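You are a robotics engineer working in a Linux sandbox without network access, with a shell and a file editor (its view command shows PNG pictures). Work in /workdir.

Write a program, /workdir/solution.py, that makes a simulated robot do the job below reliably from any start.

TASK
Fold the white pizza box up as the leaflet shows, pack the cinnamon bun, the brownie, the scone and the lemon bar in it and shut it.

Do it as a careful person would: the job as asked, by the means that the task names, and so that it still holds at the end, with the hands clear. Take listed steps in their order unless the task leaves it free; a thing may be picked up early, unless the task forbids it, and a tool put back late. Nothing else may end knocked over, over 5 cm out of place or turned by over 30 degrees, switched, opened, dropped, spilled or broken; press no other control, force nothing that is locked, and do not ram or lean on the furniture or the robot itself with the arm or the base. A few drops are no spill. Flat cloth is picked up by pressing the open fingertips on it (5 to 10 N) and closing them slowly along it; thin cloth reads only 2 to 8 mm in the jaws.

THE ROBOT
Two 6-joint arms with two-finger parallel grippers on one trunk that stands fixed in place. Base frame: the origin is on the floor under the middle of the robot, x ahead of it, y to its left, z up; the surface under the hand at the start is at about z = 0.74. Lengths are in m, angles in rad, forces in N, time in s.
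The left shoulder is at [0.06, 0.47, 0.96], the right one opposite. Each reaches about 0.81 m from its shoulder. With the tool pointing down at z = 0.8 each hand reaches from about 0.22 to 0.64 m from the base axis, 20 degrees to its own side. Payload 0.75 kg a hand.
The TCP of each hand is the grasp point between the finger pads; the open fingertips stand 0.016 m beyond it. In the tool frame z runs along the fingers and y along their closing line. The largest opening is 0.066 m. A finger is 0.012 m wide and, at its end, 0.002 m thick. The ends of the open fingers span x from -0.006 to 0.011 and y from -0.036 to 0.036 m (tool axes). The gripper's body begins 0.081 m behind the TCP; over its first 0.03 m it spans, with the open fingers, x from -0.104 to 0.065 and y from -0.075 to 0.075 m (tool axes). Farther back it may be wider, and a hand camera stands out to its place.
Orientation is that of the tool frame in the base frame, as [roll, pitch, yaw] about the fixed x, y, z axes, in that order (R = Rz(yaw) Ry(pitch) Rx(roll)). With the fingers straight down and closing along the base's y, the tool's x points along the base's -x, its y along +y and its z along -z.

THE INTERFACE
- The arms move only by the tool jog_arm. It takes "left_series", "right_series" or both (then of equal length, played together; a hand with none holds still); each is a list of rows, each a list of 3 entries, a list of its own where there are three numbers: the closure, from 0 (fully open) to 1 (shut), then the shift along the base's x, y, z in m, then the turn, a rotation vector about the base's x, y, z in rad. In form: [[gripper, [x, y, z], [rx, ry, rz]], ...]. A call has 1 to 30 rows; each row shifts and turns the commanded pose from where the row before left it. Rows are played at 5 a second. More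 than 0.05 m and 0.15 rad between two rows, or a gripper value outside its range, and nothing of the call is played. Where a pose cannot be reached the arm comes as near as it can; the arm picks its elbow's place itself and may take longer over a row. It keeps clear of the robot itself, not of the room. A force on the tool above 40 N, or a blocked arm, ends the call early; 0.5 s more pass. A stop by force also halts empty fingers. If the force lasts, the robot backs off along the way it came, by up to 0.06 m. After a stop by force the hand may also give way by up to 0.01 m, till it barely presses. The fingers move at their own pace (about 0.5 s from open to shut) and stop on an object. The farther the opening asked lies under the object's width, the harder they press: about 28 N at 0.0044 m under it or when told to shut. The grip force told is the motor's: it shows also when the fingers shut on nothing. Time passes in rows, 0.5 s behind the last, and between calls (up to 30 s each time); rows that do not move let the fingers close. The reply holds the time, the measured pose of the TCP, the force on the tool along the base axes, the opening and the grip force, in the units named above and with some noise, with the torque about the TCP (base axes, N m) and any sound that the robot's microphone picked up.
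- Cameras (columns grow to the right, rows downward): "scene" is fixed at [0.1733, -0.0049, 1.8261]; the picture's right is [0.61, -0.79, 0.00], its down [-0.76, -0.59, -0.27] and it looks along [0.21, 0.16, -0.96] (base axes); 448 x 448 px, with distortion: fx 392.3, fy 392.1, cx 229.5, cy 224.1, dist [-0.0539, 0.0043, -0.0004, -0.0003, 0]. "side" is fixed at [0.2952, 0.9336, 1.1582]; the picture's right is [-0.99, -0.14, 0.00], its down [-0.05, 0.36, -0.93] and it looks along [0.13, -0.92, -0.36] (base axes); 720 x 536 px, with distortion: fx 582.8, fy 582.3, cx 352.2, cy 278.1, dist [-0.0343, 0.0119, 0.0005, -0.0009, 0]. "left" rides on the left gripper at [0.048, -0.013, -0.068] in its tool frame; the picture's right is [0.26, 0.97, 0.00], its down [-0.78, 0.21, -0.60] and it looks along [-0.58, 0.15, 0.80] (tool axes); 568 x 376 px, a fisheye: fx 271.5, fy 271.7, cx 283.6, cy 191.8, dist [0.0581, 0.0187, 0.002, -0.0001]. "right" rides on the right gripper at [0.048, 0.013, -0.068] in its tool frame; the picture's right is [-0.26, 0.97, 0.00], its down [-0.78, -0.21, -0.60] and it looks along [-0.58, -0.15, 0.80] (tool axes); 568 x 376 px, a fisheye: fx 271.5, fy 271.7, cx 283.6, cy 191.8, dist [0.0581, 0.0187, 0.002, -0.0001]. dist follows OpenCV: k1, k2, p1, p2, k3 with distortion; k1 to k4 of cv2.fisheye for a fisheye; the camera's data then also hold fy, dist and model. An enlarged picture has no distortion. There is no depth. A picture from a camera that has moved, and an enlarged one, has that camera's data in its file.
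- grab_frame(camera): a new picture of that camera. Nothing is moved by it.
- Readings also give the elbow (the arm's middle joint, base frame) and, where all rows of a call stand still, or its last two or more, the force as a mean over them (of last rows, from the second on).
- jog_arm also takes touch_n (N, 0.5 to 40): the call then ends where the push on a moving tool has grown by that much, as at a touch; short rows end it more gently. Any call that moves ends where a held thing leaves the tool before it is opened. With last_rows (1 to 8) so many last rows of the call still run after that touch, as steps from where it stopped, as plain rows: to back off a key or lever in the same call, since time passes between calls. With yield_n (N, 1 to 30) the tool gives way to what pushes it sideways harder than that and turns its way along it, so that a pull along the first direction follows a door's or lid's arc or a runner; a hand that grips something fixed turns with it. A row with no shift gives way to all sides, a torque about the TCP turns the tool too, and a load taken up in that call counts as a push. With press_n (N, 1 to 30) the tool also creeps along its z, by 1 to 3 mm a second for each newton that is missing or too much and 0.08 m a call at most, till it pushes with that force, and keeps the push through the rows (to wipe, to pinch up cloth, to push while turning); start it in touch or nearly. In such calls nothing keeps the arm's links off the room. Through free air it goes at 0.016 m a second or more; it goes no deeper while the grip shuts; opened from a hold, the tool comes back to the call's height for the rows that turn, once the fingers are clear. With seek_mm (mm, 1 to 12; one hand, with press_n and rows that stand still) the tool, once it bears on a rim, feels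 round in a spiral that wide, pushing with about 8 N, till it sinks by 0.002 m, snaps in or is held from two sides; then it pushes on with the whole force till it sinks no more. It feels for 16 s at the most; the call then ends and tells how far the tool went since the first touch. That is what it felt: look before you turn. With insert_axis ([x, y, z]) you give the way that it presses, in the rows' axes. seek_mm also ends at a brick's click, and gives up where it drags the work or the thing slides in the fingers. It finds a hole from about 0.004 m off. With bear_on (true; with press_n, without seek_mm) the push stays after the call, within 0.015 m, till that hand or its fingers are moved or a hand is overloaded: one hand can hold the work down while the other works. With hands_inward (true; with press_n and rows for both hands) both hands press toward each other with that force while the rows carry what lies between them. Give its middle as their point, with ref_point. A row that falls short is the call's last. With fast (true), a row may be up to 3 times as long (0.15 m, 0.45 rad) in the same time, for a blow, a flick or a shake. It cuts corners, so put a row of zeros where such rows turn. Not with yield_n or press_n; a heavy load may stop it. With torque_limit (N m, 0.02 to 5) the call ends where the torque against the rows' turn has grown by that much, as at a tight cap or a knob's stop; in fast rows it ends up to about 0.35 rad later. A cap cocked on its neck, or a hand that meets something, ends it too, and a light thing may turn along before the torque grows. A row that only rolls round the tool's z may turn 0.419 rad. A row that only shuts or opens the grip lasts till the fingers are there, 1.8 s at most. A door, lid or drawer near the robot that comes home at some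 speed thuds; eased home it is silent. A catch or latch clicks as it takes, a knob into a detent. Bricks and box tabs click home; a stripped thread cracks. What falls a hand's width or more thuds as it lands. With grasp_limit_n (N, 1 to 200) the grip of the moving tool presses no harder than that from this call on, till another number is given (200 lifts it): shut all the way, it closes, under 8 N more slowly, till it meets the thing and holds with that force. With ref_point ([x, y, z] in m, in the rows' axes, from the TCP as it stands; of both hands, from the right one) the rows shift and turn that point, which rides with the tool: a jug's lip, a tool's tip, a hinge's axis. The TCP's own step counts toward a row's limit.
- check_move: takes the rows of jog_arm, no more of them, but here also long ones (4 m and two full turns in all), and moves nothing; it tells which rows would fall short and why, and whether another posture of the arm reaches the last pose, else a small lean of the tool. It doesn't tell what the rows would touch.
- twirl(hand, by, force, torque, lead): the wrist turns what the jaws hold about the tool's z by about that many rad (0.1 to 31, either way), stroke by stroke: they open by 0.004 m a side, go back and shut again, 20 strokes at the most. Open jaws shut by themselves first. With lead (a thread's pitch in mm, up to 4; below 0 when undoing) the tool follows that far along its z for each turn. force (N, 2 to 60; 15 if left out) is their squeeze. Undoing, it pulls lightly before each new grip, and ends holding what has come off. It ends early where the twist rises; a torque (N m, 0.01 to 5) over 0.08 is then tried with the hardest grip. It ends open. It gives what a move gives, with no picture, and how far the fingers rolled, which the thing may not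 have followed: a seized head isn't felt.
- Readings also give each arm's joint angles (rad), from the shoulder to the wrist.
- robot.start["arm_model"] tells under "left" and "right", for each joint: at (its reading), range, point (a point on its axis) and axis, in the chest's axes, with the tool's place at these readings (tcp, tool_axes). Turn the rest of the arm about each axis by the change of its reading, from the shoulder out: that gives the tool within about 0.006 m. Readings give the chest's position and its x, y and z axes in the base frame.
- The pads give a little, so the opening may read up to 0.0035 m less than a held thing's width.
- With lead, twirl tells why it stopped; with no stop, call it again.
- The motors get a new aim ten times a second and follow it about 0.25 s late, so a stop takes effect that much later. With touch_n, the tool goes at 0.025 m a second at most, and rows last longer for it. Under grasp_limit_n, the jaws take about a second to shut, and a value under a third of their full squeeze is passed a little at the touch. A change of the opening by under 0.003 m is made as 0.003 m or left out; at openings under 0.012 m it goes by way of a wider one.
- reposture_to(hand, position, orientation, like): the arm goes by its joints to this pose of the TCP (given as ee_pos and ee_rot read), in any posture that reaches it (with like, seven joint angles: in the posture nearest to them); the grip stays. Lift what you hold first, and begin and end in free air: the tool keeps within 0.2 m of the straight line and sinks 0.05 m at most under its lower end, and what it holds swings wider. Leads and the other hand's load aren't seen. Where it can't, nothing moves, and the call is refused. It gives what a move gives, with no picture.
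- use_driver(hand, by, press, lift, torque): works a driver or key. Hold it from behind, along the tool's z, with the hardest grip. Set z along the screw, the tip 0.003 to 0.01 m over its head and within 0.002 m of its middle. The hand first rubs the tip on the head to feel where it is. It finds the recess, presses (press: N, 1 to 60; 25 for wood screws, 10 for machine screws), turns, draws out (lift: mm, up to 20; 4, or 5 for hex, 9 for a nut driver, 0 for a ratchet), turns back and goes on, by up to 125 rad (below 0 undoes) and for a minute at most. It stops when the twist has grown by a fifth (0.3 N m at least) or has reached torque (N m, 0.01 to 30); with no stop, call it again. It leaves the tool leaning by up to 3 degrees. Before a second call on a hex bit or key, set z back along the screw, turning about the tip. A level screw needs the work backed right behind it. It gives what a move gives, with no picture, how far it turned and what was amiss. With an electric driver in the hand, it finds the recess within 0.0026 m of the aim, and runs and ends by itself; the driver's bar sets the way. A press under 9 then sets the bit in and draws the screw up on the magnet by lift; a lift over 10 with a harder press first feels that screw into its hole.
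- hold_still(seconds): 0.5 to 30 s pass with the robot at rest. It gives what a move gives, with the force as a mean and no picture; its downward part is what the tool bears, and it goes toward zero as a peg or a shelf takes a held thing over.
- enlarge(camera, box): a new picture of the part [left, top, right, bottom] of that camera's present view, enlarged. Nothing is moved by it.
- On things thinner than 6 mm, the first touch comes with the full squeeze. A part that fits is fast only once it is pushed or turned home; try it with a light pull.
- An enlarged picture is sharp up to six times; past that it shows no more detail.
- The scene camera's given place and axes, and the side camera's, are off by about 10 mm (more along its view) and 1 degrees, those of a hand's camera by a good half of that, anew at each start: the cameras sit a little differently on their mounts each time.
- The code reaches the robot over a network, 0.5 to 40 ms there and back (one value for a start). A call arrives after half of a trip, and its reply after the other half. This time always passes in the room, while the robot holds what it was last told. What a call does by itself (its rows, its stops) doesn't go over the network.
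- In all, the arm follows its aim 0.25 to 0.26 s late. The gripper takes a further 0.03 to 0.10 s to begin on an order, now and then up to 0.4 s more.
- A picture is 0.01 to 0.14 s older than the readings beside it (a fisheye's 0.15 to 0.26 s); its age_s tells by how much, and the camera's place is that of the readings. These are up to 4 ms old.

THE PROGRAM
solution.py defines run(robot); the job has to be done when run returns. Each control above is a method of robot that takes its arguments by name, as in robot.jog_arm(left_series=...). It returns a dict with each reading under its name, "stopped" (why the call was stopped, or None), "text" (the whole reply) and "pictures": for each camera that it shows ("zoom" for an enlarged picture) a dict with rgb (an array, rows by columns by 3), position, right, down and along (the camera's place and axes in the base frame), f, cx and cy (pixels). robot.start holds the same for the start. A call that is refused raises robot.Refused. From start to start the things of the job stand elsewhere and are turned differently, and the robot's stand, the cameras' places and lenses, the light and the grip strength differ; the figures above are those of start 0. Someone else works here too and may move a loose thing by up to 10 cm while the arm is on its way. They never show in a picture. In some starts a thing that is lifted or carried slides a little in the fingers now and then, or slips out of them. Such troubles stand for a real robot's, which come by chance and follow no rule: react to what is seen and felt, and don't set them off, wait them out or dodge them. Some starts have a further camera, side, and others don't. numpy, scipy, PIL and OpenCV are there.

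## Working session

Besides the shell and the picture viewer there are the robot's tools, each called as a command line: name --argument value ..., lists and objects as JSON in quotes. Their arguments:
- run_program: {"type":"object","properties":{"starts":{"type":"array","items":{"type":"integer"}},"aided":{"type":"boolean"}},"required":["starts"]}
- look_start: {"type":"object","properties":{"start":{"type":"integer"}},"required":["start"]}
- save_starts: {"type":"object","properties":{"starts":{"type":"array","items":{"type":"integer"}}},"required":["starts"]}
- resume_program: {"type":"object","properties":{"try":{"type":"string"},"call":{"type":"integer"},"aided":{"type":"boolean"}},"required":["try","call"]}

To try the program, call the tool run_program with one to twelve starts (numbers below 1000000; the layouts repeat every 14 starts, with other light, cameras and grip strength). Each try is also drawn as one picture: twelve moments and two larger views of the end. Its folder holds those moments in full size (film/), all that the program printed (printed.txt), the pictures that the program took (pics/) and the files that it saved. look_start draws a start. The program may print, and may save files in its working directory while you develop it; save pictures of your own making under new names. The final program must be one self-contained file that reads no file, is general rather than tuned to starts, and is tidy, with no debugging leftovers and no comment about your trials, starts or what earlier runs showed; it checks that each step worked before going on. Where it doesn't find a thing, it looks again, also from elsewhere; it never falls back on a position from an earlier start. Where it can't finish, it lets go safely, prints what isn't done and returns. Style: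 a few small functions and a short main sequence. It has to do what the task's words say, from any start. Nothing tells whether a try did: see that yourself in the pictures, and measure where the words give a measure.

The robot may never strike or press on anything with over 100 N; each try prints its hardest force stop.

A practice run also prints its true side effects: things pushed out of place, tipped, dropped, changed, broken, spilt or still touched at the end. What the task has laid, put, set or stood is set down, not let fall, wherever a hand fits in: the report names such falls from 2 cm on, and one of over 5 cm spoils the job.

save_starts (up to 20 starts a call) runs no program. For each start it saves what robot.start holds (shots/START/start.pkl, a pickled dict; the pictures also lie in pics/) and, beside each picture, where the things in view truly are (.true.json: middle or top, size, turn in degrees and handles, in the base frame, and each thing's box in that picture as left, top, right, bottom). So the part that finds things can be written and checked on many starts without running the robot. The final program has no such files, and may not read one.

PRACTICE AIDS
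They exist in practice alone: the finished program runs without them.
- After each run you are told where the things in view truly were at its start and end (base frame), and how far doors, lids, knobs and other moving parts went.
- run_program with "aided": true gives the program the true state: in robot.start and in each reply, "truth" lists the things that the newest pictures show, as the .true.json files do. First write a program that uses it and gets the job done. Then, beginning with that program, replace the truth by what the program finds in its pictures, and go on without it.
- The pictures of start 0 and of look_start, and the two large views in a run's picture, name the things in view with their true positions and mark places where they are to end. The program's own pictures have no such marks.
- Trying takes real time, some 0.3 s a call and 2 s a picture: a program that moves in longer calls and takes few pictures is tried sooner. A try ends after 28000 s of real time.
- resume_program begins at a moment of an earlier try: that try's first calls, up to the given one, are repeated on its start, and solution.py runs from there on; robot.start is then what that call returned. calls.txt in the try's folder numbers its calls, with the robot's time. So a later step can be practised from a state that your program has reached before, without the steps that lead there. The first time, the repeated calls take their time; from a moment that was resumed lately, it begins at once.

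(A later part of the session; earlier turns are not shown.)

View /workdir/tmp/m.png

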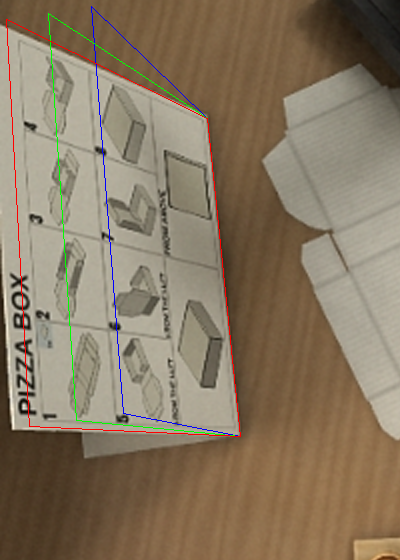

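```bash
cd /workdir && wc -l src/*.py && cat src/a_base.py src/b_box.py
```

```text
   64 src/a_base.py
  108 src/b_box.py
  210 src/c_vision.py
  240 src/d_arms.py
  183 src/e_bot.py
  471 src/f_steps.py
  161 src/g_end.py
 1437 total
"""Fold the pizza box, pack the four pastries and shut the lid.

Lengths are in mm and forces in N. Angles are in degrees, except joint angles and rotation vectors.
In the box's own frame X runs across the tray, Y towards its front wall and Z up from the table.
"""
import copy
import re
from dataclasses import dataclass, field, replace

import cv2
import numpy as np
from scipy.optimize import differential_evolution, least_squares
from scipy.spatial.transform import Rotation

TABLE = 740.0
BOARD = 10.0
X, Y, Z = np.eye(3)


class Failed(Exception):
    """A step did not work and trying again did not help."""


def sin(degrees):
    return np.sin(np.radians(degrees))


def cos(degrees):
    return np.cos(np.radians(degrees))


def unit(vector):
    return np.asarray(vector, float) / np.linalg.norm(vector)


def wrap(angle, period=360):
    return (angle + period / 2) % period - period / 2


def turn(vector):
    """The matrix of a rotation vector."""
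    return cv2.Rodrigues(np.asarray(vector, float))[0]


def turn_vector(matrix):
    return Rotation.from_matrix(matrix).as_rotvec()


def yawed(degrees):
    return turn(np.radians(degrees) * Z)


def tool_axes(along, closing):
    """The tool frame with these directions of the fingers and of their closing line."""
    along = unit(along)
    closing = unit(closing - along * np.dot(closing, along))
    return np.c_[np.cross(closing, along), closing, along]


def leaning(x, y, closing=X):
    """Fingers down, but with their tips ahead towards X and Y by these angles."""
    return tool_axes([sin(x) / cos(x), sin(y) / cos(y), -1], closing)


# ---------------------------------------------------------------- the box

CARD = 3.0
NEAR, FAR = -1, 1
FRONT, BACK = 1, -1


def named(kind, side, end=None):
    return ' '.join([{NEAR: 'near', FAR: 'far'}[side]] + ([{FRONT: 'front', BACK: 'back'}[end]] if end else []) + [kind])


def blank_panels():
    """Each panel of the flat blank: its parent, its hinge's offset, its outward direction and its outline."""
    def mirrored(*half):
        return np.array([*half, *[(-x, y) for x, y in half[::-1]]])

    panels = {
        'floor': (None, 0, Y, mirrored((76.6, 81.6), (76.6, -81.6))),
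        'front': ('floor', 81.6, Y, mirrored((78.1, 132.6), (78.1, 81.6))),
        'rim': ('front', 132.6, Y, mirrored((73.7, 139.4), (73.7, 132.6))),
        'inner': ('rim', 139.4, Y, mirrored((24, 187.9), (27, 190.9), (57, 190.9), (60, 187.9), (70.9, 187.9),
                                            (73.7, 139.4))),
        'back': ('floor', 81.6, -Y, mirrored((76.6, -81.6), (76.6, -132.4))),
        'lid': ('back', 132.4, -Y, mirrored((72.4, -132.4), (72.4, -285))),
        'flap': ('lid', 285, -Y, mirrored((67.7, -285), (55.5, -329.4)))}
    wall = np.array([(76.6, 78.2), (127.6, 78.2), (127.6, -78.2), (76.6, -78.2)])
    ear = np.array([(79.7, 137.5), (115.6, 137.5), (125.7, 117.3), (125.7, 78.2), (79.7, 78.2)])
    wing = np.array([(72.4, -139.3), (80, -141.1), (88.5, -146.4), (96, -154.5), (105.5, -168.3), (115.1, -186.6),
                     (115.1, -263.3), (72.4, -280.1)])[::-1]
    for side in (NEAR, FAR):
        panels[named('side', side)] = ('floor', 76.6, side * X, (wall * (side, 1))[::side])
        panels[named('wing', side)] = ('lid', 72.2, side * X, (wing * (side, 1))[::-side])
        for end in (FRONT, BACK):
            panels[named('ear', side, end)] = (named('side', side), 78.2, end * Y, (ear * (side, end))[::side * end])
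    return panels


PANELS = blank_panels()


def on_blank(point):
    return any(cv2.pointPolygonTest(outline.astype('f4'), tuple(point), False) >= 0 for *_, outline in PANELS.values())


def edges_of(outline):
    """Start, run and outward normal of each edge of an outline."""
    run = np.roll(outline, -1, 0) - outline
    return outline, run, run[:, ::-1] * (-1, 1) / np.linalg.norm(run, axis=1)[:, None]


def blank_border():
    """Points along the upper edge of the flat blank's border, and their outward normals."""
    points, normals = [], []
    for *_, outline in PANELS.values():
        for start, run, normal in zip(*edges_of(outline)):
            length = np.linalg.norm(run)
            for point in [start + run * u / length for u in np.arange(3, length - 2, 4)]:
                if not any(on_blank(point + gap * normal) for gap in (1, 4, 8)):
                    points.append([*point, CARD])
                    normals.append([*normal, 0])
    return np.array(points), np.array(normals)


BORDER, BORDER_NORMALS = blank_border()
CUT_EDGES = {name: [k for k, (start, run, normal) in enumerate(zip(*edges_of(outline)))
                    if not on_blank(start + run / 2 + 0.8 * normal)] for name, (*_, outline) in PANELS.items()}


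class Box:
    """Where the box stands (x, y, yaw), how far it is tipped over its front edge and how its creases are bent."""

    def __init__(self, pose):
        self.pose = np.array(pose, float)
        self.tip = 0.0
        self.angle = dict.fromkeys(PANELS, 0.0)

    def altered(self, pose=None, **angles):
        other = Box(self.pose if pose is None else pose)
        other.tip = angles.pop('tip', self.tip)
        other.angle = {**self.angle, **angles}
        return other

    def axes(self):
        return yawed(self.pose[2]) @ turn(-np.radians(self.tip) * X)

    def world(self, points):
        edge = 83 * Y
        return (np.asarray(points) - edge) @ self.axes().T + yawed(self.pose[2]) @ edge + [*self.pose[:2], TABLE]

    def local(self, points):
        return (points - self.world([0, 0, 0])) @ self.axes()

    def frames(self):
        """For each panel, the rotation and shift that take the flat blank's points into the box's frame."""
        frames = {'floor': (np.eye(3), np.zeros(3))}
        for name, (parent, offset, out, _) in PANELS.items():
            if parent:
                hinge = offset * out + CARD / 2 * Z
                bend = turn(np.radians(self.angle[name]) * np.array([out[1], -out[0], 0]))
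                rotation, shift = frames[parent]
                frames[name] = rotation @ bend, rotation @ (hinge - bend @ hinge) + shift
        return frames

    def on(self, panel, point):
        rotation, shift = self.frames()[panel]
        return rotation @ point + shift
```

```bash
cd /workdir && cat src/c_vision.py
```

```text
# ---------------------------------------------------------------- vision

def blurred(image, sigma):
    return cv2.GaussianBlur(image.astype('f4'), (0, 0), sigma)


def sample(image, pixels):
    pixels = np.clip(pixels, -1e4, 1e4).astype('f4')
    return cv2.remap(image, pixels[..., 0], pixels[..., 1], cv2.INTER_LINEAR)


class View:
    """A picture and its camera. `card` is 1 on white card, -1 on anything coloured and 0 on the dark robot."""

    def __init__(self, picture):
        self.lens = picture
        self.eye = 1000 * np.array(picture['position'])
        self.axes = Rotation.from_matrix(np.c_[picture['right'], picture['down'], picture['along']]).as_matrix()
        self.rgb = blurred(picture['rgb'], 0.7) + 6
        blue = self.rgb[..., 2]
        warmth = np.log(self.rgb[..., 0] / blue)
        white = np.percentile(warmth[blue > np.percentile(blue, 93)], 60)
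        wood = (warmth > white + 0.3) & (warmth < white + 0.85)
        wood |= not wood.any()
        self.warmth = warmth - np.median(warmth[wood])
        card = np.clip(np.minimum(-0.24 - self.warmth, self.warmth + 0.95) / 0.1, -1, 1)
        self.card = np.minimum(card, np.clip((blue / np.median(blue[wood]) - 1.0) / 0.25, 0, 1))

    def project(self, points, error=np.zeros(6)):
        x, y, z = np.moveaxis((points - self.eye - error[:3]) @ turn(error[3:]) @ self.axes, -1, 0)
        lens, k, off = self.lens, self.lens.get('dist'), np.hypot(x, y) + 1e-9
        if lens.get('model') == 'fisheye':
            angle = np.arctan2(off, z)
            radius = angle * np.polyval([k[3], k[2], k[1], k[0], 1], np.minimum(angle, 1.3) ** 2)
        else:
            radius = off / np.maximum(z, 1)
            if k is not None:
                radius = radius * np.polyval([k[1], k[0], 1], np.minimum(radius, 1) ** 2)
        return np.stack([lens['cx'] + lens['f'] * radius * x / off,
                         lens['cy'] + lens.get('fy', lens['f']) * radius * y / off], -1)

    def border_in_picture(self, points, outward, reach):
        """Where the card really ends near these border points: pixels, normals and which of them were found."""
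        pixels = self.project(points)
        normals = (self.project(points + np.cross(outward, Z)) - pixels)[:, ::-1] * (1, -1)
        normals *= np.sign(np.sum(normals * (self.project(points + outward) - pixels), 1))[:, None]
        normals /= np.linalg.norm(normals, axis=1)[:, None] + 1e-9
        steps = np.arange(-reach - 3, reach + 3.1, 0.5)
        line = pixels[:, None] + steps[:, None] * normals[:, None]
        card, blue = sample(self.card, line), sample(self.rgb[..., 2], line)
        steps, drop = steps[6:-6], blue[:, 5:-7] - blue[:, 7:-5]
        strength = drop * (card[:, :-12] > 0.5) * (card[:, 12:] < -0.5) * np.exp(-0.5 * (steps / reach) ** 2)
        rows, best = np.arange(len(points)), np.clip(strength.argmax(1), 1, len(steps) - 2)
        before, peak, after = (drop[rows, best + k] for k in (-1, 0, 1))
        offset = steps[best] + np.clip(0.25 * (before - after) / (before - 2 * peak + after - 1e-6), -0.5, 0.5)
        return pixels + offset[:, None] * normals, normals, strength[rows, best] > 3

    def align(self, box, reaches):
        """Correct the camera's place by the flat blank's border. Tells whether enough of that fits."""
        points, outward = box.world(BORDER), BORDER_NORMALS @ box.axes().T
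        for reach in reaches:
            pixels, normals, found = self.border_in_picture(points, outward, reach)

            def misfit(error):
                across = np.sum((self.project(points[found], error) - pixels[found]) * normals[found], 1)
                return np.r_[across, error[:3] * 0.02, error[3:] * 10]

            fit = least_squares(misfit, np.zeros(6), loss='cauchy', f_scale=reach / 6, x_scale=[200] * 3 + [1] * 3, max_nfev=20)
            self.eye, self.axes = self.eye + fit.x[:3], turn(fit.x[3:]) @ self.axes
        fitting = outward[found][np.abs(fit.fun[:-6]) < 1]
        self.quality = len(fitting), found.sum(), np.linalg.eigvalsh(fitting.T @ fitting)[1], np.median(np.abs(fit.fun[:-6]))
        return len(fitting) > max(60, 0.8 * found.sum()) and np.linalg.eigvalsh(fitting.T @ fitting)[1] > 12


class Plan:
    """A square of a level plane as a view shows it, in steps of so many mm: x along the columns, y down the rows."""

    def __init__(self, view, centre, half, step):
        self.view, self.step = view, step
        self.corner = np.array(centre, float) - [half, half, 0]
        y, x = np.mgrid[0:2 * half:step, 0:2 * half:step]
        self.points = self.corner + np.stack([x, y, 0 * x], -1)
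        self.pixels = view.project(self.points)
        self.card = self.take(view.card)

    def take(self, image):
        return sample(image, self.pixels)

    def project(self, points):
        eye = self.view.eye
        rays = points - eye
        return (eye - self.corner + rays * (self.corner[2] - eye[2]) / np.minimum(rays[:, 2:], -5))[:, :2] / self.step

    def draw(self, box):
        """The box's white faces and, in black, its cut edges."""
        image = np.zeros(self.card.shape, 'u1')
        axes, origin, layers = box.axes(), box.world([0, 0, 0]), []
        for name, (rotation, shift) in box.frames().items():
            rotation = axes @ rotation
            under = PANELS[name][3] @ rotation[:, :2].T + axes @ shift + origin
            faces = np.array([under, under + CARD * rotation[:, 2]])
            layers.append((under[:, 2].mean(), name, faces, int(rotation[:, 2] @ (self.view.eye - under[0]) > 0)))
        for _, name, faces, seen in sorted(layers, key=lambda layer: layer[0]):
            faces = np.round(16 * self.project(faces.reshape(-1, 3))).astype('i4').reshape(2, -1, 2)
            strips = np.stack([faces[0], np.roll(faces[0], -1, 0), np.roll(faces[1], -1, 0), faces[1]], 1)
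            for k, strip in enumerate(strips):
                cv2.fillConvexPoly(image, strip, 0 if k in CUT_EDGES[name] else 1, cv2.LINE_8, 4)
            cv2.fillPoly(image, [faces[seen]], 1, cv2.LINE_8, 4)
        return image

    def support(self, box):
        """The area of card that the box explains, less what it wrongly covers."""
        return float(np.vdot(self.draw(box).astype('f4'), self.card)) * self.step ** 2

    def mismatch(self, box):
        """The share of the box's outline along which the picture contradicts it."""
        drawn = blurred(cv2.morphologyEx(self.draw(box), cv2.MORPH_CLOSE, np.ones((7, 7), 'u1')), 4 / self.step)
        band = (np.abs(drawn - 0.5) > 0.15) & (np.abs(drawn - 0.5) < 0.45)
        agreement = (np.sign(drawn - 0.5) * self.card)[band]
        return (np.sum(agreement < -0.5) + 30) / (np.sum(np.abs(agreement) > 0.5) + 30)


def search_box(view, box, half, yaws):
    """The box moved to where its outline fits best, within so many mm and among these yaws."""
    plan = Plan(view, [*box.pose[:2], TABLE], half + 400, 5)
    matches = []
    for yaw in yaws:
        drawn = plan.draw(box.altered([*box.pose[:2], yaw])).astype('f4')
        pattern = drawn - 0.8 * cv2.dilate(drawn, np.ones((9, 9), 'u1'))
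        margin = half // 5
        _, score, _, spot = cv2.minMaxLoc(cv2.matchTemplate(plan.card, pattern[margin:-margin, margin:-margin], cv2.TM_CCORR))
        matches.append((score, *(box.pose[:2] + 5 * (np.array(spot) - margin)), yaw))
    return box.altered(max(matches)[1:])


def fit_box(plan, box, ranges, slack=20):
    """Fit the box's pose, and the creases that have a range given, to the plan. What is hidden stays as expected."""
    expected = np.r_[box.pose, [np.clip(box.angle[name], low + 1, high - 1) for name, (low, high) in ranges.items()]]
    bounds = [(value - room, value + room) for value, room in zip(box.pose, (slack, slack, slack / 2))]

    def model(values):
        return box.altered(values[:3], **dict(zip(ranges, values[3:])))

    def cost(values):
        return np.abs(values - expected).sum() - plan.support(model(values))

    best = differential_evolution(cost, bounds + list(ranges.values()), x0=expected, popsize=7, maxiter=40,
                                  mutation=(0.4, 0.9), tol=0, atol=4, seed=0, polish=False).x
    for k, (low, high) in enumerate(ranges.values(), 3):
        best = min([best] + [np.r_[best[:k], angle, best[k + 1:]] for angle in np.arange(low, high, 1.5)], key=cost)
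    return model(best)


@dataclass
class Pastry:
    """`seen` is the height of the outline that shows, `period` the turn after which it looks the same,
    `sure` the least score at which it counts as found and `spot` its place in the tray."""
    name: str
    length: float
    width: float
    seen: float
    period: float
    sure: float
    spot: tuple


PASTRIES = [Pastry('cinnamon bun', 54, 54, 8, 0, 0.62, (-26, -42)), Pastry('lemon bar', 56, 38, 17, 180, 0.51, (35, -37)),
            Pastry('brownie', 48, 48, 12, 90, 0.6, (-30, 25)), Pastry('scone', 49, 49, 23, 0, 0.75, (30, 27))]


def pastry_patterns(pastry, yaw, step):
    """What the pastry's top looks like: on wood and, for the white lemon bar, on card too."""
    reach = int((pastry.length / 2 + 8) / step)
    y, x = step * np.mgrid[-reach:reach + 1, -reach:reach + 1]
    along, across = x * cos(yaw) + y * sin(yaw), y * cos(yaw) - x * sin(yaw)
    outside = (np.maximum(abs(along) - pastry.length / 2, abs(across) - pastry.width / 2) if pastry.period
               else np.hypot(x, y) - pastry.width / 2 + 2 * (pastry.name == 'scone'))
    top, icing = (np.clip(0.5 - (outside + inset) / step, 0, 1).astype('f4') for inset in (0, 2.5))
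    return [top - 2 * icing, top - icing] if pastry.name == 'lemon bar' else [top]


def find_pastry(view, pastry, centre, half, foot, step=1.5, taken=()):
    """How well the pastry fits (up to 1), its foot's middle and its yaw, if it stands `foot` above the table."""
    plan = Plan(view, [*centre[:2], TABLE + foot + pastry.seen], half + 40, step)
    red, green, blue = np.moveaxis(np.log(np.maximum(plan.take(view.rgb), 6)), -1, 0)
    yellow = cv2.medianBlur(green - blue, 3)
    cocoa = cv2.morphologyEx(blurred(red - green - 0.6 * yellow, 1), cv2.MORPH_CLOSE, np.ones((5, 5), 'u1'))
    grain = blurred(np.abs(blurred(green, 1 / step) - blurred(green, 3 / step)), 6 / step)
    rimmed = (cv2.dilate(yellow, np.ones((int(50 / step),) * 2, 'u1')) - blurred(yellow, 7 / step)) / 0.3

    def stands_out(image):
        return (blurred(image, 7 / step) - blurred(image, 35 / step)) / 0.08

    image, likeness = {'cinnamon bun': (yellow, np.minimum(stands_out(yellow), grain / 0.015 - 1)),
                       'scone': (yellow, np.minimum(stands_out(yellow), 2 - grain / 0.015)),
                       'brownie': (cocoa, stands_out(cocoa) * 1.5),
                       'lemon bar': (np.minimum(yellow, np.median(yellow) + 0.4), rimmed)}[pastry.name]
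    for other in taken:
        likeness[np.linalg.norm(plan.points - other, axis=-1) < 42] = 0
    matches = []
    for yaw in np.arange(0, pastry.period or 1, 5):
        for pattern in pastry_patterns(pastry, yaw, step):
            edge = len(pattern) // 2
            scores = cv2.matchTemplate(image, pattern, cv2.TM_CCOEFF_NORMED) * np.clip(likeness, 0, 1)[edge:-edge, edge:-edge]
            _, score, _, (column, row) = cv2.minMaxLoc(scores)
            matches.append((score, *plan.points[row + edge, column + edge, :2], yaw))
    score, x, y, yaw = max(matches)
    return score, np.array([x, y, TABLE + foot]), yaw
```

```bash
cd /workdir && cat src/d_arms.py src/e_bot.py
```

```text
# ---------------------------------------------------------------- the arms

HANDS = ('left', 'right')
UPPER_ARM, FOREARM, HAND = np.hypot(59.55, 300), 300, 199.7
CROOK = np.arctan2(59.55, 300)
TOOL_ON_WRIST = turn(np.pi / 2 * Y)
JOINT_RANGE = np.array([[-3.05, -1.815, 0.42, -3.05, -1.83, -3.05], [3.05, 1.2217, 3.1, 3.05, 2.199, 3.05]])
JOINT_FRICTION = np.array([3, 14, 11, 4, 3, 7]) * 1e-3  # rad by which a joint trails
JOINT_STIFFNESS = np.array([80, 220, 200, 65, 100, 30]) * 1e3  # N mm per rad
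JOINT_SAG = np.array([0, 2.7, 2.5, 15, 11, 0]) * 1e-6  # rad per N mm of the arm's own weight
FULL_OPENING = 66


@dataclass
class Aim:
    """Where a fingertip (-1 or 1, or 0 for midway between them) is to be, and the force that it is to exert."""
    point: np.ndarray
    axes: np.ndarray
    opening: float = 0
    finger: float = 0
    force: np.ndarray = field(default_factory=lambda: np.zeros(3))

    def lever(self):
        return self.axes @ [4, self.finger * self.opening / 2, 16]

    def tcp(self):
        return self.point - self.lever()

    def toward(self, other, share):
        blend = {name: getattr(self, name) + share * (getattr(other, name) - getattr(self, name))
                 for name in ('point', 'opening', 'finger', 'force')}
        return Aim(axes=turn(share * turn_vector(other.axes @ self.axes.T)) @ self.axes, **blend)

    def moved(self, shift):
        return Aim(self.point + shift, self.axes, self.opening, self.finger)


def aim(box, point, axes, opening=0, finger=0, force=(0, 0, 0)):
    """An aim given in the box's frame. Its height is that of the fingertip's lowest corner."""
    corner = 5.5 * abs(axes[2, 0]) + 1.5 * abs(axes[2, 1])
    return Aim(box.world(point + corner * Z), box.axes() @ axes, opening, finger, yawed(box.pose[2]) @ force)


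class Arm:
    """One arm's kinematics. `errors` are its joints' offsets, its shoulder's shift and turn, and its camera's."""

    def __init__(self, name, reply):
        self.name, self.side = name, 1 if name == 'left' else -1
        self.shoulder = np.array([60, 470 * self.side, 960.0])
        self.signs = np.array([-1, 1, 1, -1, 1, -1]) if name == 'left' else np.ones(6)
        self.errors, self.heading = np.zeros(18), np.zeros(6)
        self.read(reply)
        self.restart(self.joints, self.opening)

    def read(self, reply):
        self.joints = np.delete(reply[self.name + '_joint angles'], 2) * self.signs
        self.opening = 1000 * reply[self.name + '_opening']
        self.load = np.r_[reply[self.name + '_contact_force'], 1000 * np.array(reply[self.name + '_torque'])]

    def restart(self, commanded, opening):
        """Go on from where the arm is, with these joint angles as the robot's last command."""
        self.commanded, self.wanted, self.sent = self.chain(commanded)[:2], self.joints, self.joints
        tcp, axes = self.tool(self.joints)
        self.aim = Aim(tcp + axes @ [4, 0, 16], axes, opening)

    def chain(self, joints):
        """The nominal TCP and tool axes, and a point on each joint's axis and its direction."""
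        waist = turn(joints[0] * Z)
        elbow = self.shoulder + waist @ turn((joints[1] + CROOK) * Y) @ Z * UPPER_ARM
        forearm = waist @ turn((joints[1] + joints[2] - np.pi / 2) * Y)
        wrist = elbow + forearm[:, 0] * FOREARM
        bent = forearm @ turn(joints[3] * X) @ turn(joints[4] * Y)
        axes = bent @ turn(joints[5] * X) @ TOOL_ON_WRIST
        return (wrist + axes[:, 2] * HAND, axes, np.array([self.shoulder, self.shoulder, elbow, wrist, wrist, wrist]),
                np.array([Z, waist[:, 1], waist[:, 1], forearm[:, 0], bent[:, 1], bent[:, 0]]))

    def tool(self, joints):
        """The true TCP and tool axes at these readings."""
        tcp, axes, *_ = self.chain(joints + self.errors[:6])
        lean = turn(self.errors[9:12])
        return self.shoulder + self.errors[6:9] + lean @ (tcp - self.shoulder), lean @ axes

    def camera(self, joints, eye, axes):
        """The true place and axes of the hand's camera, from those that are given at these readings."""
        (given_tcp, given, *_), (tcp, true) = self.chain(joints), self.tool(joints)
        return (tcp + true @ (given.T @ (eye - given_tcp) + self.errors[12:15]),
                true @ turn(self.errors[15:]) @ given.T @ axes)

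    def solve(self, goal):
        """The joint readings that meet the aim, or None."""
        lean = turn(self.errors[9:12])
        axes = lean.T @ goal.axes
        wrist = lean.T @ (goal.tcp() - self.shoulder - self.errors[6:9]) - axes[:, 2] * HAND
        span = np.linalg.norm(wrist)
        if not 50 < span < UPPER_ARM + FOREARM:
            return None
        waist = np.arctan2(wrist[1], wrist[0])
        lift = np.arccos(wrist[2] / span) - np.arccos((UPPER_ARM ** 2 + span ** 2 - FOREARM ** 2) / (2 * UPPER_ARM * span)) - CROOK
        elbow = np.arccos((span ** 2 - UPPER_ARM ** 2 - FOREARM ** 2) / (2 * UPPER_ARM * FOREARM)) + CROOK
        rest = (turn(waist * Z) @ turn((lift + elbow - np.pi / 2) * Y)).T @ axes @ TOOL_ON_WRIST.T
        joints = np.array([waist, lift, elbow, np.arctan2(rest[1, 0], -rest[2, 0]), np.arccos(np.clip(rest[0, 0], -1, 1)),
                           np.arctan2(rest[0, 1], rest[0, 2])]) - self.errors[:6]
        return joints if (joints > JOINT_RANGE[0]).all() and (joints < JOINT_RANGE[1]).all() else None

    def reaches(self, *goals):
        return all(self.solve(goal) is not None for goal in goals)

    def give(self, joints, force, torque):
        """How far the joints give way under a load at the TCP, and under the arm's own weight."""
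        tcp, axes, points, lines = self.chain(joints)
        masses = [(points[1] + points[2]) / 2, (points[2] + points[3]) / 2, points[3] + axes @ [-20, 0, 100]]
        weight = sum(np.cross(lines, mass - points)[:, 2] * (np.arange(6) < borne) * newtons
                     for mass, borne, newtons in zip(masses, (2, 4, 6), (7.85, 8.83, 8.34)))
        return (np.cross(lines, tcp - points) @ force + lines @ torque) / JOINT_STIFFNESS, JOINT_SAG * weight

    def command(self, joints, goal):
        """The pose to ask for, so that in spite of friction and sag the arm comes to these joint angles."""
        push, sag = self.give(joints, goal.force, np.cross(goal.lever(), goal.force))
        self.heading = np.clip(self.heading + (joints + push - self.sent) / 0.001, -1, 1)
        self.wanted, self.sent, self.aim = joints, joints + push, goal
        return self.chain(self.sent + sag + JOINT_FRICTION * self.heading)[:2]

    def command_after_stop(self):
        """A stop changes the robot's command to the one that keeps the arm where it is."""
        return self.joints + self.give(self.joints, np.zeros(3), np.zeros(3))[1]

    def lag(self):
        """Where the fingertip is, from where it should be."""
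        tcp, axes = self.tool(self.joints)
        return tcp + replace(self.aim, axes=axes).lever() - self.aim.point

    def aside(self):
        return Aim(np.array([240, 450 * self.side, TABLE + 290]), leaning(6, 0), self.aim.opening)


class Arms:
    """Moves both arms through aims."""

    def __init__(self, robot):
        self.robot = robot
        self.arms = {hand: Arm(hand, robot.start) for hand in HANDS}
        self.left, self.right = self.arms.values()

    def call(self, control, **arguments):
        reply = getattr(self.robot, control)(**arguments)
        if 'left_opening' in reply:
            for arm in self.arms.values():
                arm.read(reply)
        return reply

    def wait(self, seconds):
        self.call('hold_still', seconds=seconds)

    def joints_for(self, hand, goal):
        joints = self.arms[hand].solve(goal)
        if joints is None:
            raise Failed(f'the {hand} hand cannot reach {goal.point.round()}')
        return joints

    def reposture(self, hand, goal):
        """Go by the robot's own planning; afterwards its command is known exactly."""
        arm, joints = self.arms[hand], self.joints_for(hand, goal)
        tcp, axes, *_ = arm.chain(joints)
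        self.call('reposture_to', hand=hand, position=(tcp / 1000).tolist(), like=np.insert(joints * arm.signs, 2, 0).tolist(),
                  orientation=Rotation.from_matrix(axes).as_euler('xyz').tolist())
        arm.restart(joints, arm.aim.opening)

    def rows_to(self, poses):
        """The rows that take each hand's command to its next pose."""
        moves = {hand: (tcp - self.arms[hand].commanded[0], turn_vector(axes @ self.arms[hand].commanded[1].T))
                 for hand, (tcp, axes, _) in poses.items()}
        count = 1 + int(max(max(np.linalg.norm(shift) / 49, np.linalg.norm(spin) / 0.147) for shift, spin in moves.values()))
        row = {}
        for hand, (shift, spin) in moves.items():
            *self.arms[hand].commanded, opening = poses[hand]
            row[hand + '_series'] = [float(np.clip(1 - opening / FULL_OPENING, 0, 1)),
                                     (shift / count / 1000).tolist(), (spin / count).tolist()]
        return [row] * count

    def play(self, steps, grip=None, carrying=False):
        """Send the steps. Card that leaves the fingers only interrupts them; any other stop is a failure."""
        poses = [{hand: (*self.arms[hand].command(joints, goal), goal.opening) for hand, (joints, goal) in step.items()}
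                 for step in steps]
        while poses:
            rows, done = [], []
            while len(set(done)) < len(poses) and len(rows) < 26:
                rows += self.rows_to(poses[len(set(done))])
                done += [len(set(done))] * (len(rows) - len(done))
            series = {key: [row[key] for row in rows] for key in rows[0]}
            reply = self.call('jog_arm', **series, **({'grasp_limit_n': grip} if grip else {}))
            if not reply['stopped']:
                poses = poses[done[-1] + 1:]
                continue
            idle = {hand: (*arm.commanded, arm.aim.opening) for hand, arm in self.arms.items()}
            row = re.search(r'row (\d+)', reply['text'])
            self.wait(1)
            for arm in self.arms.values():
                arm.commanded = arm.chain(arm.command_after_stop())[:2]
            if carrying or 'left the tool' not in reply['stopped'] or not row:
                for arm in self.arms.values():
                    arm.restart(arm.command_after_stop(), arm.aim.opening)
                raise Failed(reply['stopped'])
            poses = [{**idle, **pose} for pose in poses[done[min(int(row[1]), len(done)) - 1]:]]

    def go(self, speed=100, spin=0.7, grip=None, carrying=False, **ways):
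        """Move the named hands together, straight from aim to aim, at up to these mm/s and rad/s."""
        ways = {hand: way if isinstance(way, list) else [way] for hand, way in ways.items()}
        steps, starts = [], {hand: self.arms[hand].aim for hand in ways}
        for k in range(max(map(len, ways.values()))):
            ends = {hand: way[min(k, len(way) - 1)] for hand, way in ways.items()}
            count = int(np.ceil(max(max(5 * np.linalg.norm(end.tcp() - start.tcp()) / speed,
                                        5 * np.linalg.norm(turn_vector(end.axes @ start.axes.T)) / spin,
                                        abs(end.opening - start.opening) / 22, np.linalg.norm(end.force - start.force) / 5, 0.5)
                                    for start, end in zip(starts.values(), ends.values()))))
            for share in np.arange(1, count + 1) / count:
                goals = {hand: starts[hand].toward(end, share) for hand, end in ends.items()}
                steps.append({hand: (self.joints_for(hand, goal), goal) for hand, goal in goals.items()})
            starts = ends
        self.play(steps, grip, carrying)

    def swing(self, **goals):
        """Move the named hands through free air, evenly in each joint."""
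        ways = {hand: (self.arms[hand].wanted, self.joints_for(hand, goal)) for hand, goal in goals.items()}
        count = 2 + int(max(max(np.abs(end - start).max() / 0.12,
                                np.linalg.norm(goals[hand].tcp() - self.arms[hand].aim.tcp()) / 40)
                            for hand, (start, end) in ways.items()))
        self.play([{hand: (start + share * (end - start), goals[hand]) for hand, (start, end) in ways.items()}
                   for share in np.arange(1, count + 1) / count])

    def rise(self, *hands, height=80):
        """Stop pushing and go straight up to at least this height over the table."""
        now = {hand: self.arms[hand].aim for hand in hands}
        self.go(150, **{hand: [at.moved(0), at.moved(max(0, TABLE + height - at.point[2]) * Z)] for hand, at in now.items()})

    def step_aside(self, *hands):
        self.swing(**{hand: self.arms[hand].aside() for hand in hands})
        for hand in hands:
            self.reposture(hand, self.arms[hand].aside())


# ---------------------------------------------------------------- finding things and calibrating

SHOTS = {  # fingertips in the blank's frame, lean towards X and Y, direction of the closing line
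    'left': [((60, 150, 100), 10, -15, -60), ((50, 260, 120), 15, -10, -30), ((0, 320, 140), 0, 0, 0),
             ((0, 190, 100), 0, -10, 0), ((-20, 120, 90), -10, -30, 0), ((-60, 250, 110), -10, -10, 35),
             ((-70, 140, 100), 12, 0, 90), ((-60, 130, 110), 0, -27, 90), ((-30, 110, 110), 0, -20, 140),
             ((0, 80, 100), 0, -40, 180)],
    'right': [((70, -20, 100), -7, 10, 0), ((0, 40, 110), 0, 15, 0), ((-70, -20, 100), 7, 0, 0),
              ((0, -150, 100), 0, 15, 0), ((20, -200, 110), 30, 0, -20), ((0, -150, 120), 0, 45, 0),
              ((-50, -40, 120), 0, 40, 90), ((-70, -220, 110), 0, 15, 90), ((-20, -230, 110), -25, 0, 130),
              ((0, -260, 110), 0, 0, 170)]}


class Bot(Arms):
    """The arms, the scene camera and what is known of the box and of what stands around it."""

    def __init__(self, robot):
        super().__init__(robot)
        self.scene = View(robot.start['pictures']['scene'])
        self.box = Box([400, -50, 0])
        self.board = np.array([400, 150])
        self.first_border = self.map = None

    def aim(self, *arguments, **more):
        return aim(self.box, *arguments, **more)

    def scene_view(self, centre=None, size=0):
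        """A picture of the scene camera: all of it, or enlarged to about this size around a point."""
        if centre is None:
            picture = self.call('grab_frame', camera='scene')['pictures']['scene']
        else:
            limits = np.array(self.scene.rgb.shape[1::-1])
            half = np.minimum(size / 2 * self.scene.lens['f'] / np.linalg.norm(centre - self.scene.eye), limits / 2)
            middle = np.clip(self.scene.project(centre), half, limits - half)
            frame = np.r_[middle - half, middle + half].astype(int).tolist()
            picture = self.call('enlarge', camera='scene', box=frame)['pictures']['zoom']
        view = View(picture)
        view.eye, view.axes = self.scene.eye, self.scene.axes
        return view

    def hand_view(self, hand):
        """A picture of a hand's camera, with its corrected place, and the place that was given."""
        self.wait(0.5)
        view, arm = View(self.call('grab_frame', camera=hand)['pictures'][hand]), self.arms[hand]
        given = arm.joints, view.eye, view.axes
        view.eye, view.axes = arm.camera(*given)
        return view, given

    def look(self, ranges={}, slack=20, **expected):
        """Measure the box anew, and the creases that have a range given. Tells how far it had moved."""
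        before = self.box = self.box.altered(**expected)
        corners = before.world([before.on('flap', [0, -329, 0]), before.on('inner', [0, 190, 0]), [0, 90, 0], [0, -90, 0]])
        middle, size = (corners.min(0) + corners.max(0)) / 2, np.linalg.norm(np.ptp(corners, axis=0)) / 2 + 170
        for search in (False, True):
            if search:
                self.box = search_box(self.scene_view(), before, 180, before.pose[2] + np.arange(-60, 61, 5))
            view = self.scene_view(middle + [*(self.box.pose - before.pose)[:2], 0], size + 110)
            plan = Plan(view, self.box.world([0, before.local(middle)[1], 0]), size, 1.2)
            self.box = fit_box(plan, self.box, ranges, slack)
            if plan.mismatch(self.box) < 0.25:
                return np.linalg.norm((self.box.pose - before.pose) * (1, 1, 2))
        self.box = before
        raise Failed('the box does not look as it should')

    def confirm(self, ranges={}):
        """A last look, with the hands about to touch the box."""
        if self.look(ranges) > 20:
            raise Failed('the box has been moved')

    def angle(self, crease):
        return self.box.angle[crease]


def find_blank(bot):
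    """Clear the view, find the flat blank and correct the scene camera's height and tilt by it."""
    for hand, arm in bot.arms.items():
        bot.reposture(hand, arm.aside())
    bot.box = search_box(bot.scene_view(), Box([400, -50, 0]), 300, range(-180, 180, 5))
    middle = bot.box.world([0, -70, 0])
    view = bot.scene_view(middle, 620)
    bot.box = fit_box(Plan(view, middle, 310, 1.5), bot.box, {})
    if not view.align(bot.box, (6, 3, 2)):
        return False
    bot.scene.eye, bot.scene.axes, bot.first_border = view.eye, view.axes, bot.box.world(BORDER)
    return True


def place_camera(view, box):
    """Correct a hand camera's place by the flat blank: roughly by its area, then by its border."""
    seen = fit_box(Plan(view, box.world([0, -70, 0]), 380, 4), box, {}, 70)
    spin = yawed(box.pose[2] - seen.pose[2])
    view.eye, view.axes = box.world([0, 0, 0]) + spin @ (view.eye - seen.world([0, 0, 0])), spin @ view.axes
    return view.align(box, (50, 25, 12, 6, 3, 2))


def fit_arms(bot, shots):
    """Fit the arms' errors, and the scene camera's place along the table, to the hand cameras' pictures."""
    spread = np.r_[25, 25, 0.02, np.tile(np.repeat([0.1, 0.1, 10, 0.02, 8, 0.015], 3), 2)]
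    origin = bot.box.world([0, 0, 0])

    def misfit(scaled):
        values = scaled * spread
        bot.left.errors, bot.right.errors = values[3:].reshape(2, -1)
        spin, rows = turn(values[2] * Z), [scaled]
        for arm, given, view in shots:
            eye, axes = arm.camera(*given)
            twist = turn_vector(spin @ view.axes @ axes.T)
            shift = origin + spin @ (view.eye - origin) + [*values[:2], 0] - eye
            rows += [shift + np.cross(twist, 90 * axes[:, 2]), 100 * twist]
        return np.concatenate(rows)

    best = np.zeros(len(spread))
    for _ in range(5):
        best = least_squares(misfit, best, loss='soft_l1', max_nfev=15).x
        residuals = np.linalg.norm(misfit(best)[len(spread):].reshape(-1, 6), axis=1)
        if residuals.max() < 1.5:
            break
        del shots[residuals.argmax()]
    x, y, spin = (best * spread)[:3]
    bot.scene.eye = origin + turn(spin * Z) @ (bot.scene.eye - origin) + [x, y, 0]
    bot.scene.axes = turn(spin * Z) @ bot.scene.axes
    bot.box.pose += [x, y, np.degrees(spin)]
    bot.first_border += [x, y, 0]
    return residuals.max()


def calibrate(bot):
    """Look at the flat blank from many poses of each hand, to learn where the fingertips truly are."""
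    bot.step_aside(*HANDS)
    bot.look()
    shots = []
    for hand, arm in bot.arms.items():
        for point, lean_x, lean_y, closing in SHOTS[hand]:
            goal = bot.aim(point, leaning(lean_x, lean_y, yawed(closing) @ X), FULL_OPENING)
            if arm.reaches(goal):
                bot.swing(**{hand: goal})
                view, given = bot.hand_view(hand)
                if place_camera(view, bot.box):
                    shots.append((arm, given, view))
        bot.step_aside(hand)
        if sum(shot[0] is arm for shot in shots) < 5:
            return False
    return bot.look() < 2.5 and fit_arms(bot, shots) < 1.5


def find_pastries(bot):
    """Each pastry's score, foot and yaw, from a picture of where the board was seen, or else of the whole table."""
    for centre, half in ((bot.board, 190), (None, 190)):
        if centre is None:
            centre = find_pastry(bot.scene_view(), PASTRIES[2], [450, 50], 500, BOARD, 2.5)[1][:2]
        view = bot.scene_view(np.r_[centre, TABLE], 2 * half + 60)
        found = {pastry.name: find_pastry(view, pastry, centre, half, BOARD) for pastry in PASTRIES}
        if min(score for score, *_ in found.values()) > 0.55:
            break
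    return found


def distance_from(mask):
    """How far each pixel lies outside the mask; negative inside."""
    return cv2.distanceTransform(1 - mask, cv2.DIST_L2, 5) - cv2.distanceTransform(mask, cv2.DIST_L2, 5)


def survey(bot):
    """Map how far each spot is from the things on the table, and how far inside the part of it that they show to be there."""
    bot.step_aside(*HANDS)
    bot.look()
    plan = Plan(bot.scene_view(), [450, 0, TABLE], 700, 4)
    feet = np.array([foot for score, foot, _ in find_pastries(bot).values() if score > 0.55])
    if len(feet) < len(PASTRIES):
        return False
    bot.board = feet[:, :2].mean(0)
    middle, size, angle = cv2.minAreaRect(plan.project(feet).astype('f4'))
    board = cv2.boxPoints((middle, tuple(np.add(size, 85 / plan.step)), angle))
    taken = ((plan.card > 0.3) | (plan.take(plan.view.warmth) < -0.9)) & (plan.points[..., 0] > 250)
    taken &= cv2.dilate(plan.draw(bot.box), np.ones((7, 7), 'u1')) == 0
    taken = cv2.morphologyEx(taken.astype('u1'), cv2.MORPH_OPEN, np.ones((5, 5), 'u1'))
    cv2.fillConvexPoly(taken, board.round().astype('i4'), 1)
    lain_on = np.r_[board, plan.project(bot.first_border), plan.project(np.array([[550, 0, TABLE]]))]
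    table = cv2.fillConvexPoly(np.zeros_like(taken), cv2.convexHull(lain_on.round().astype('i4')), 1)
    bot.map = plan, distance_from(taken) * plan.step, -distance_from(table) * plan.step
    return True
```

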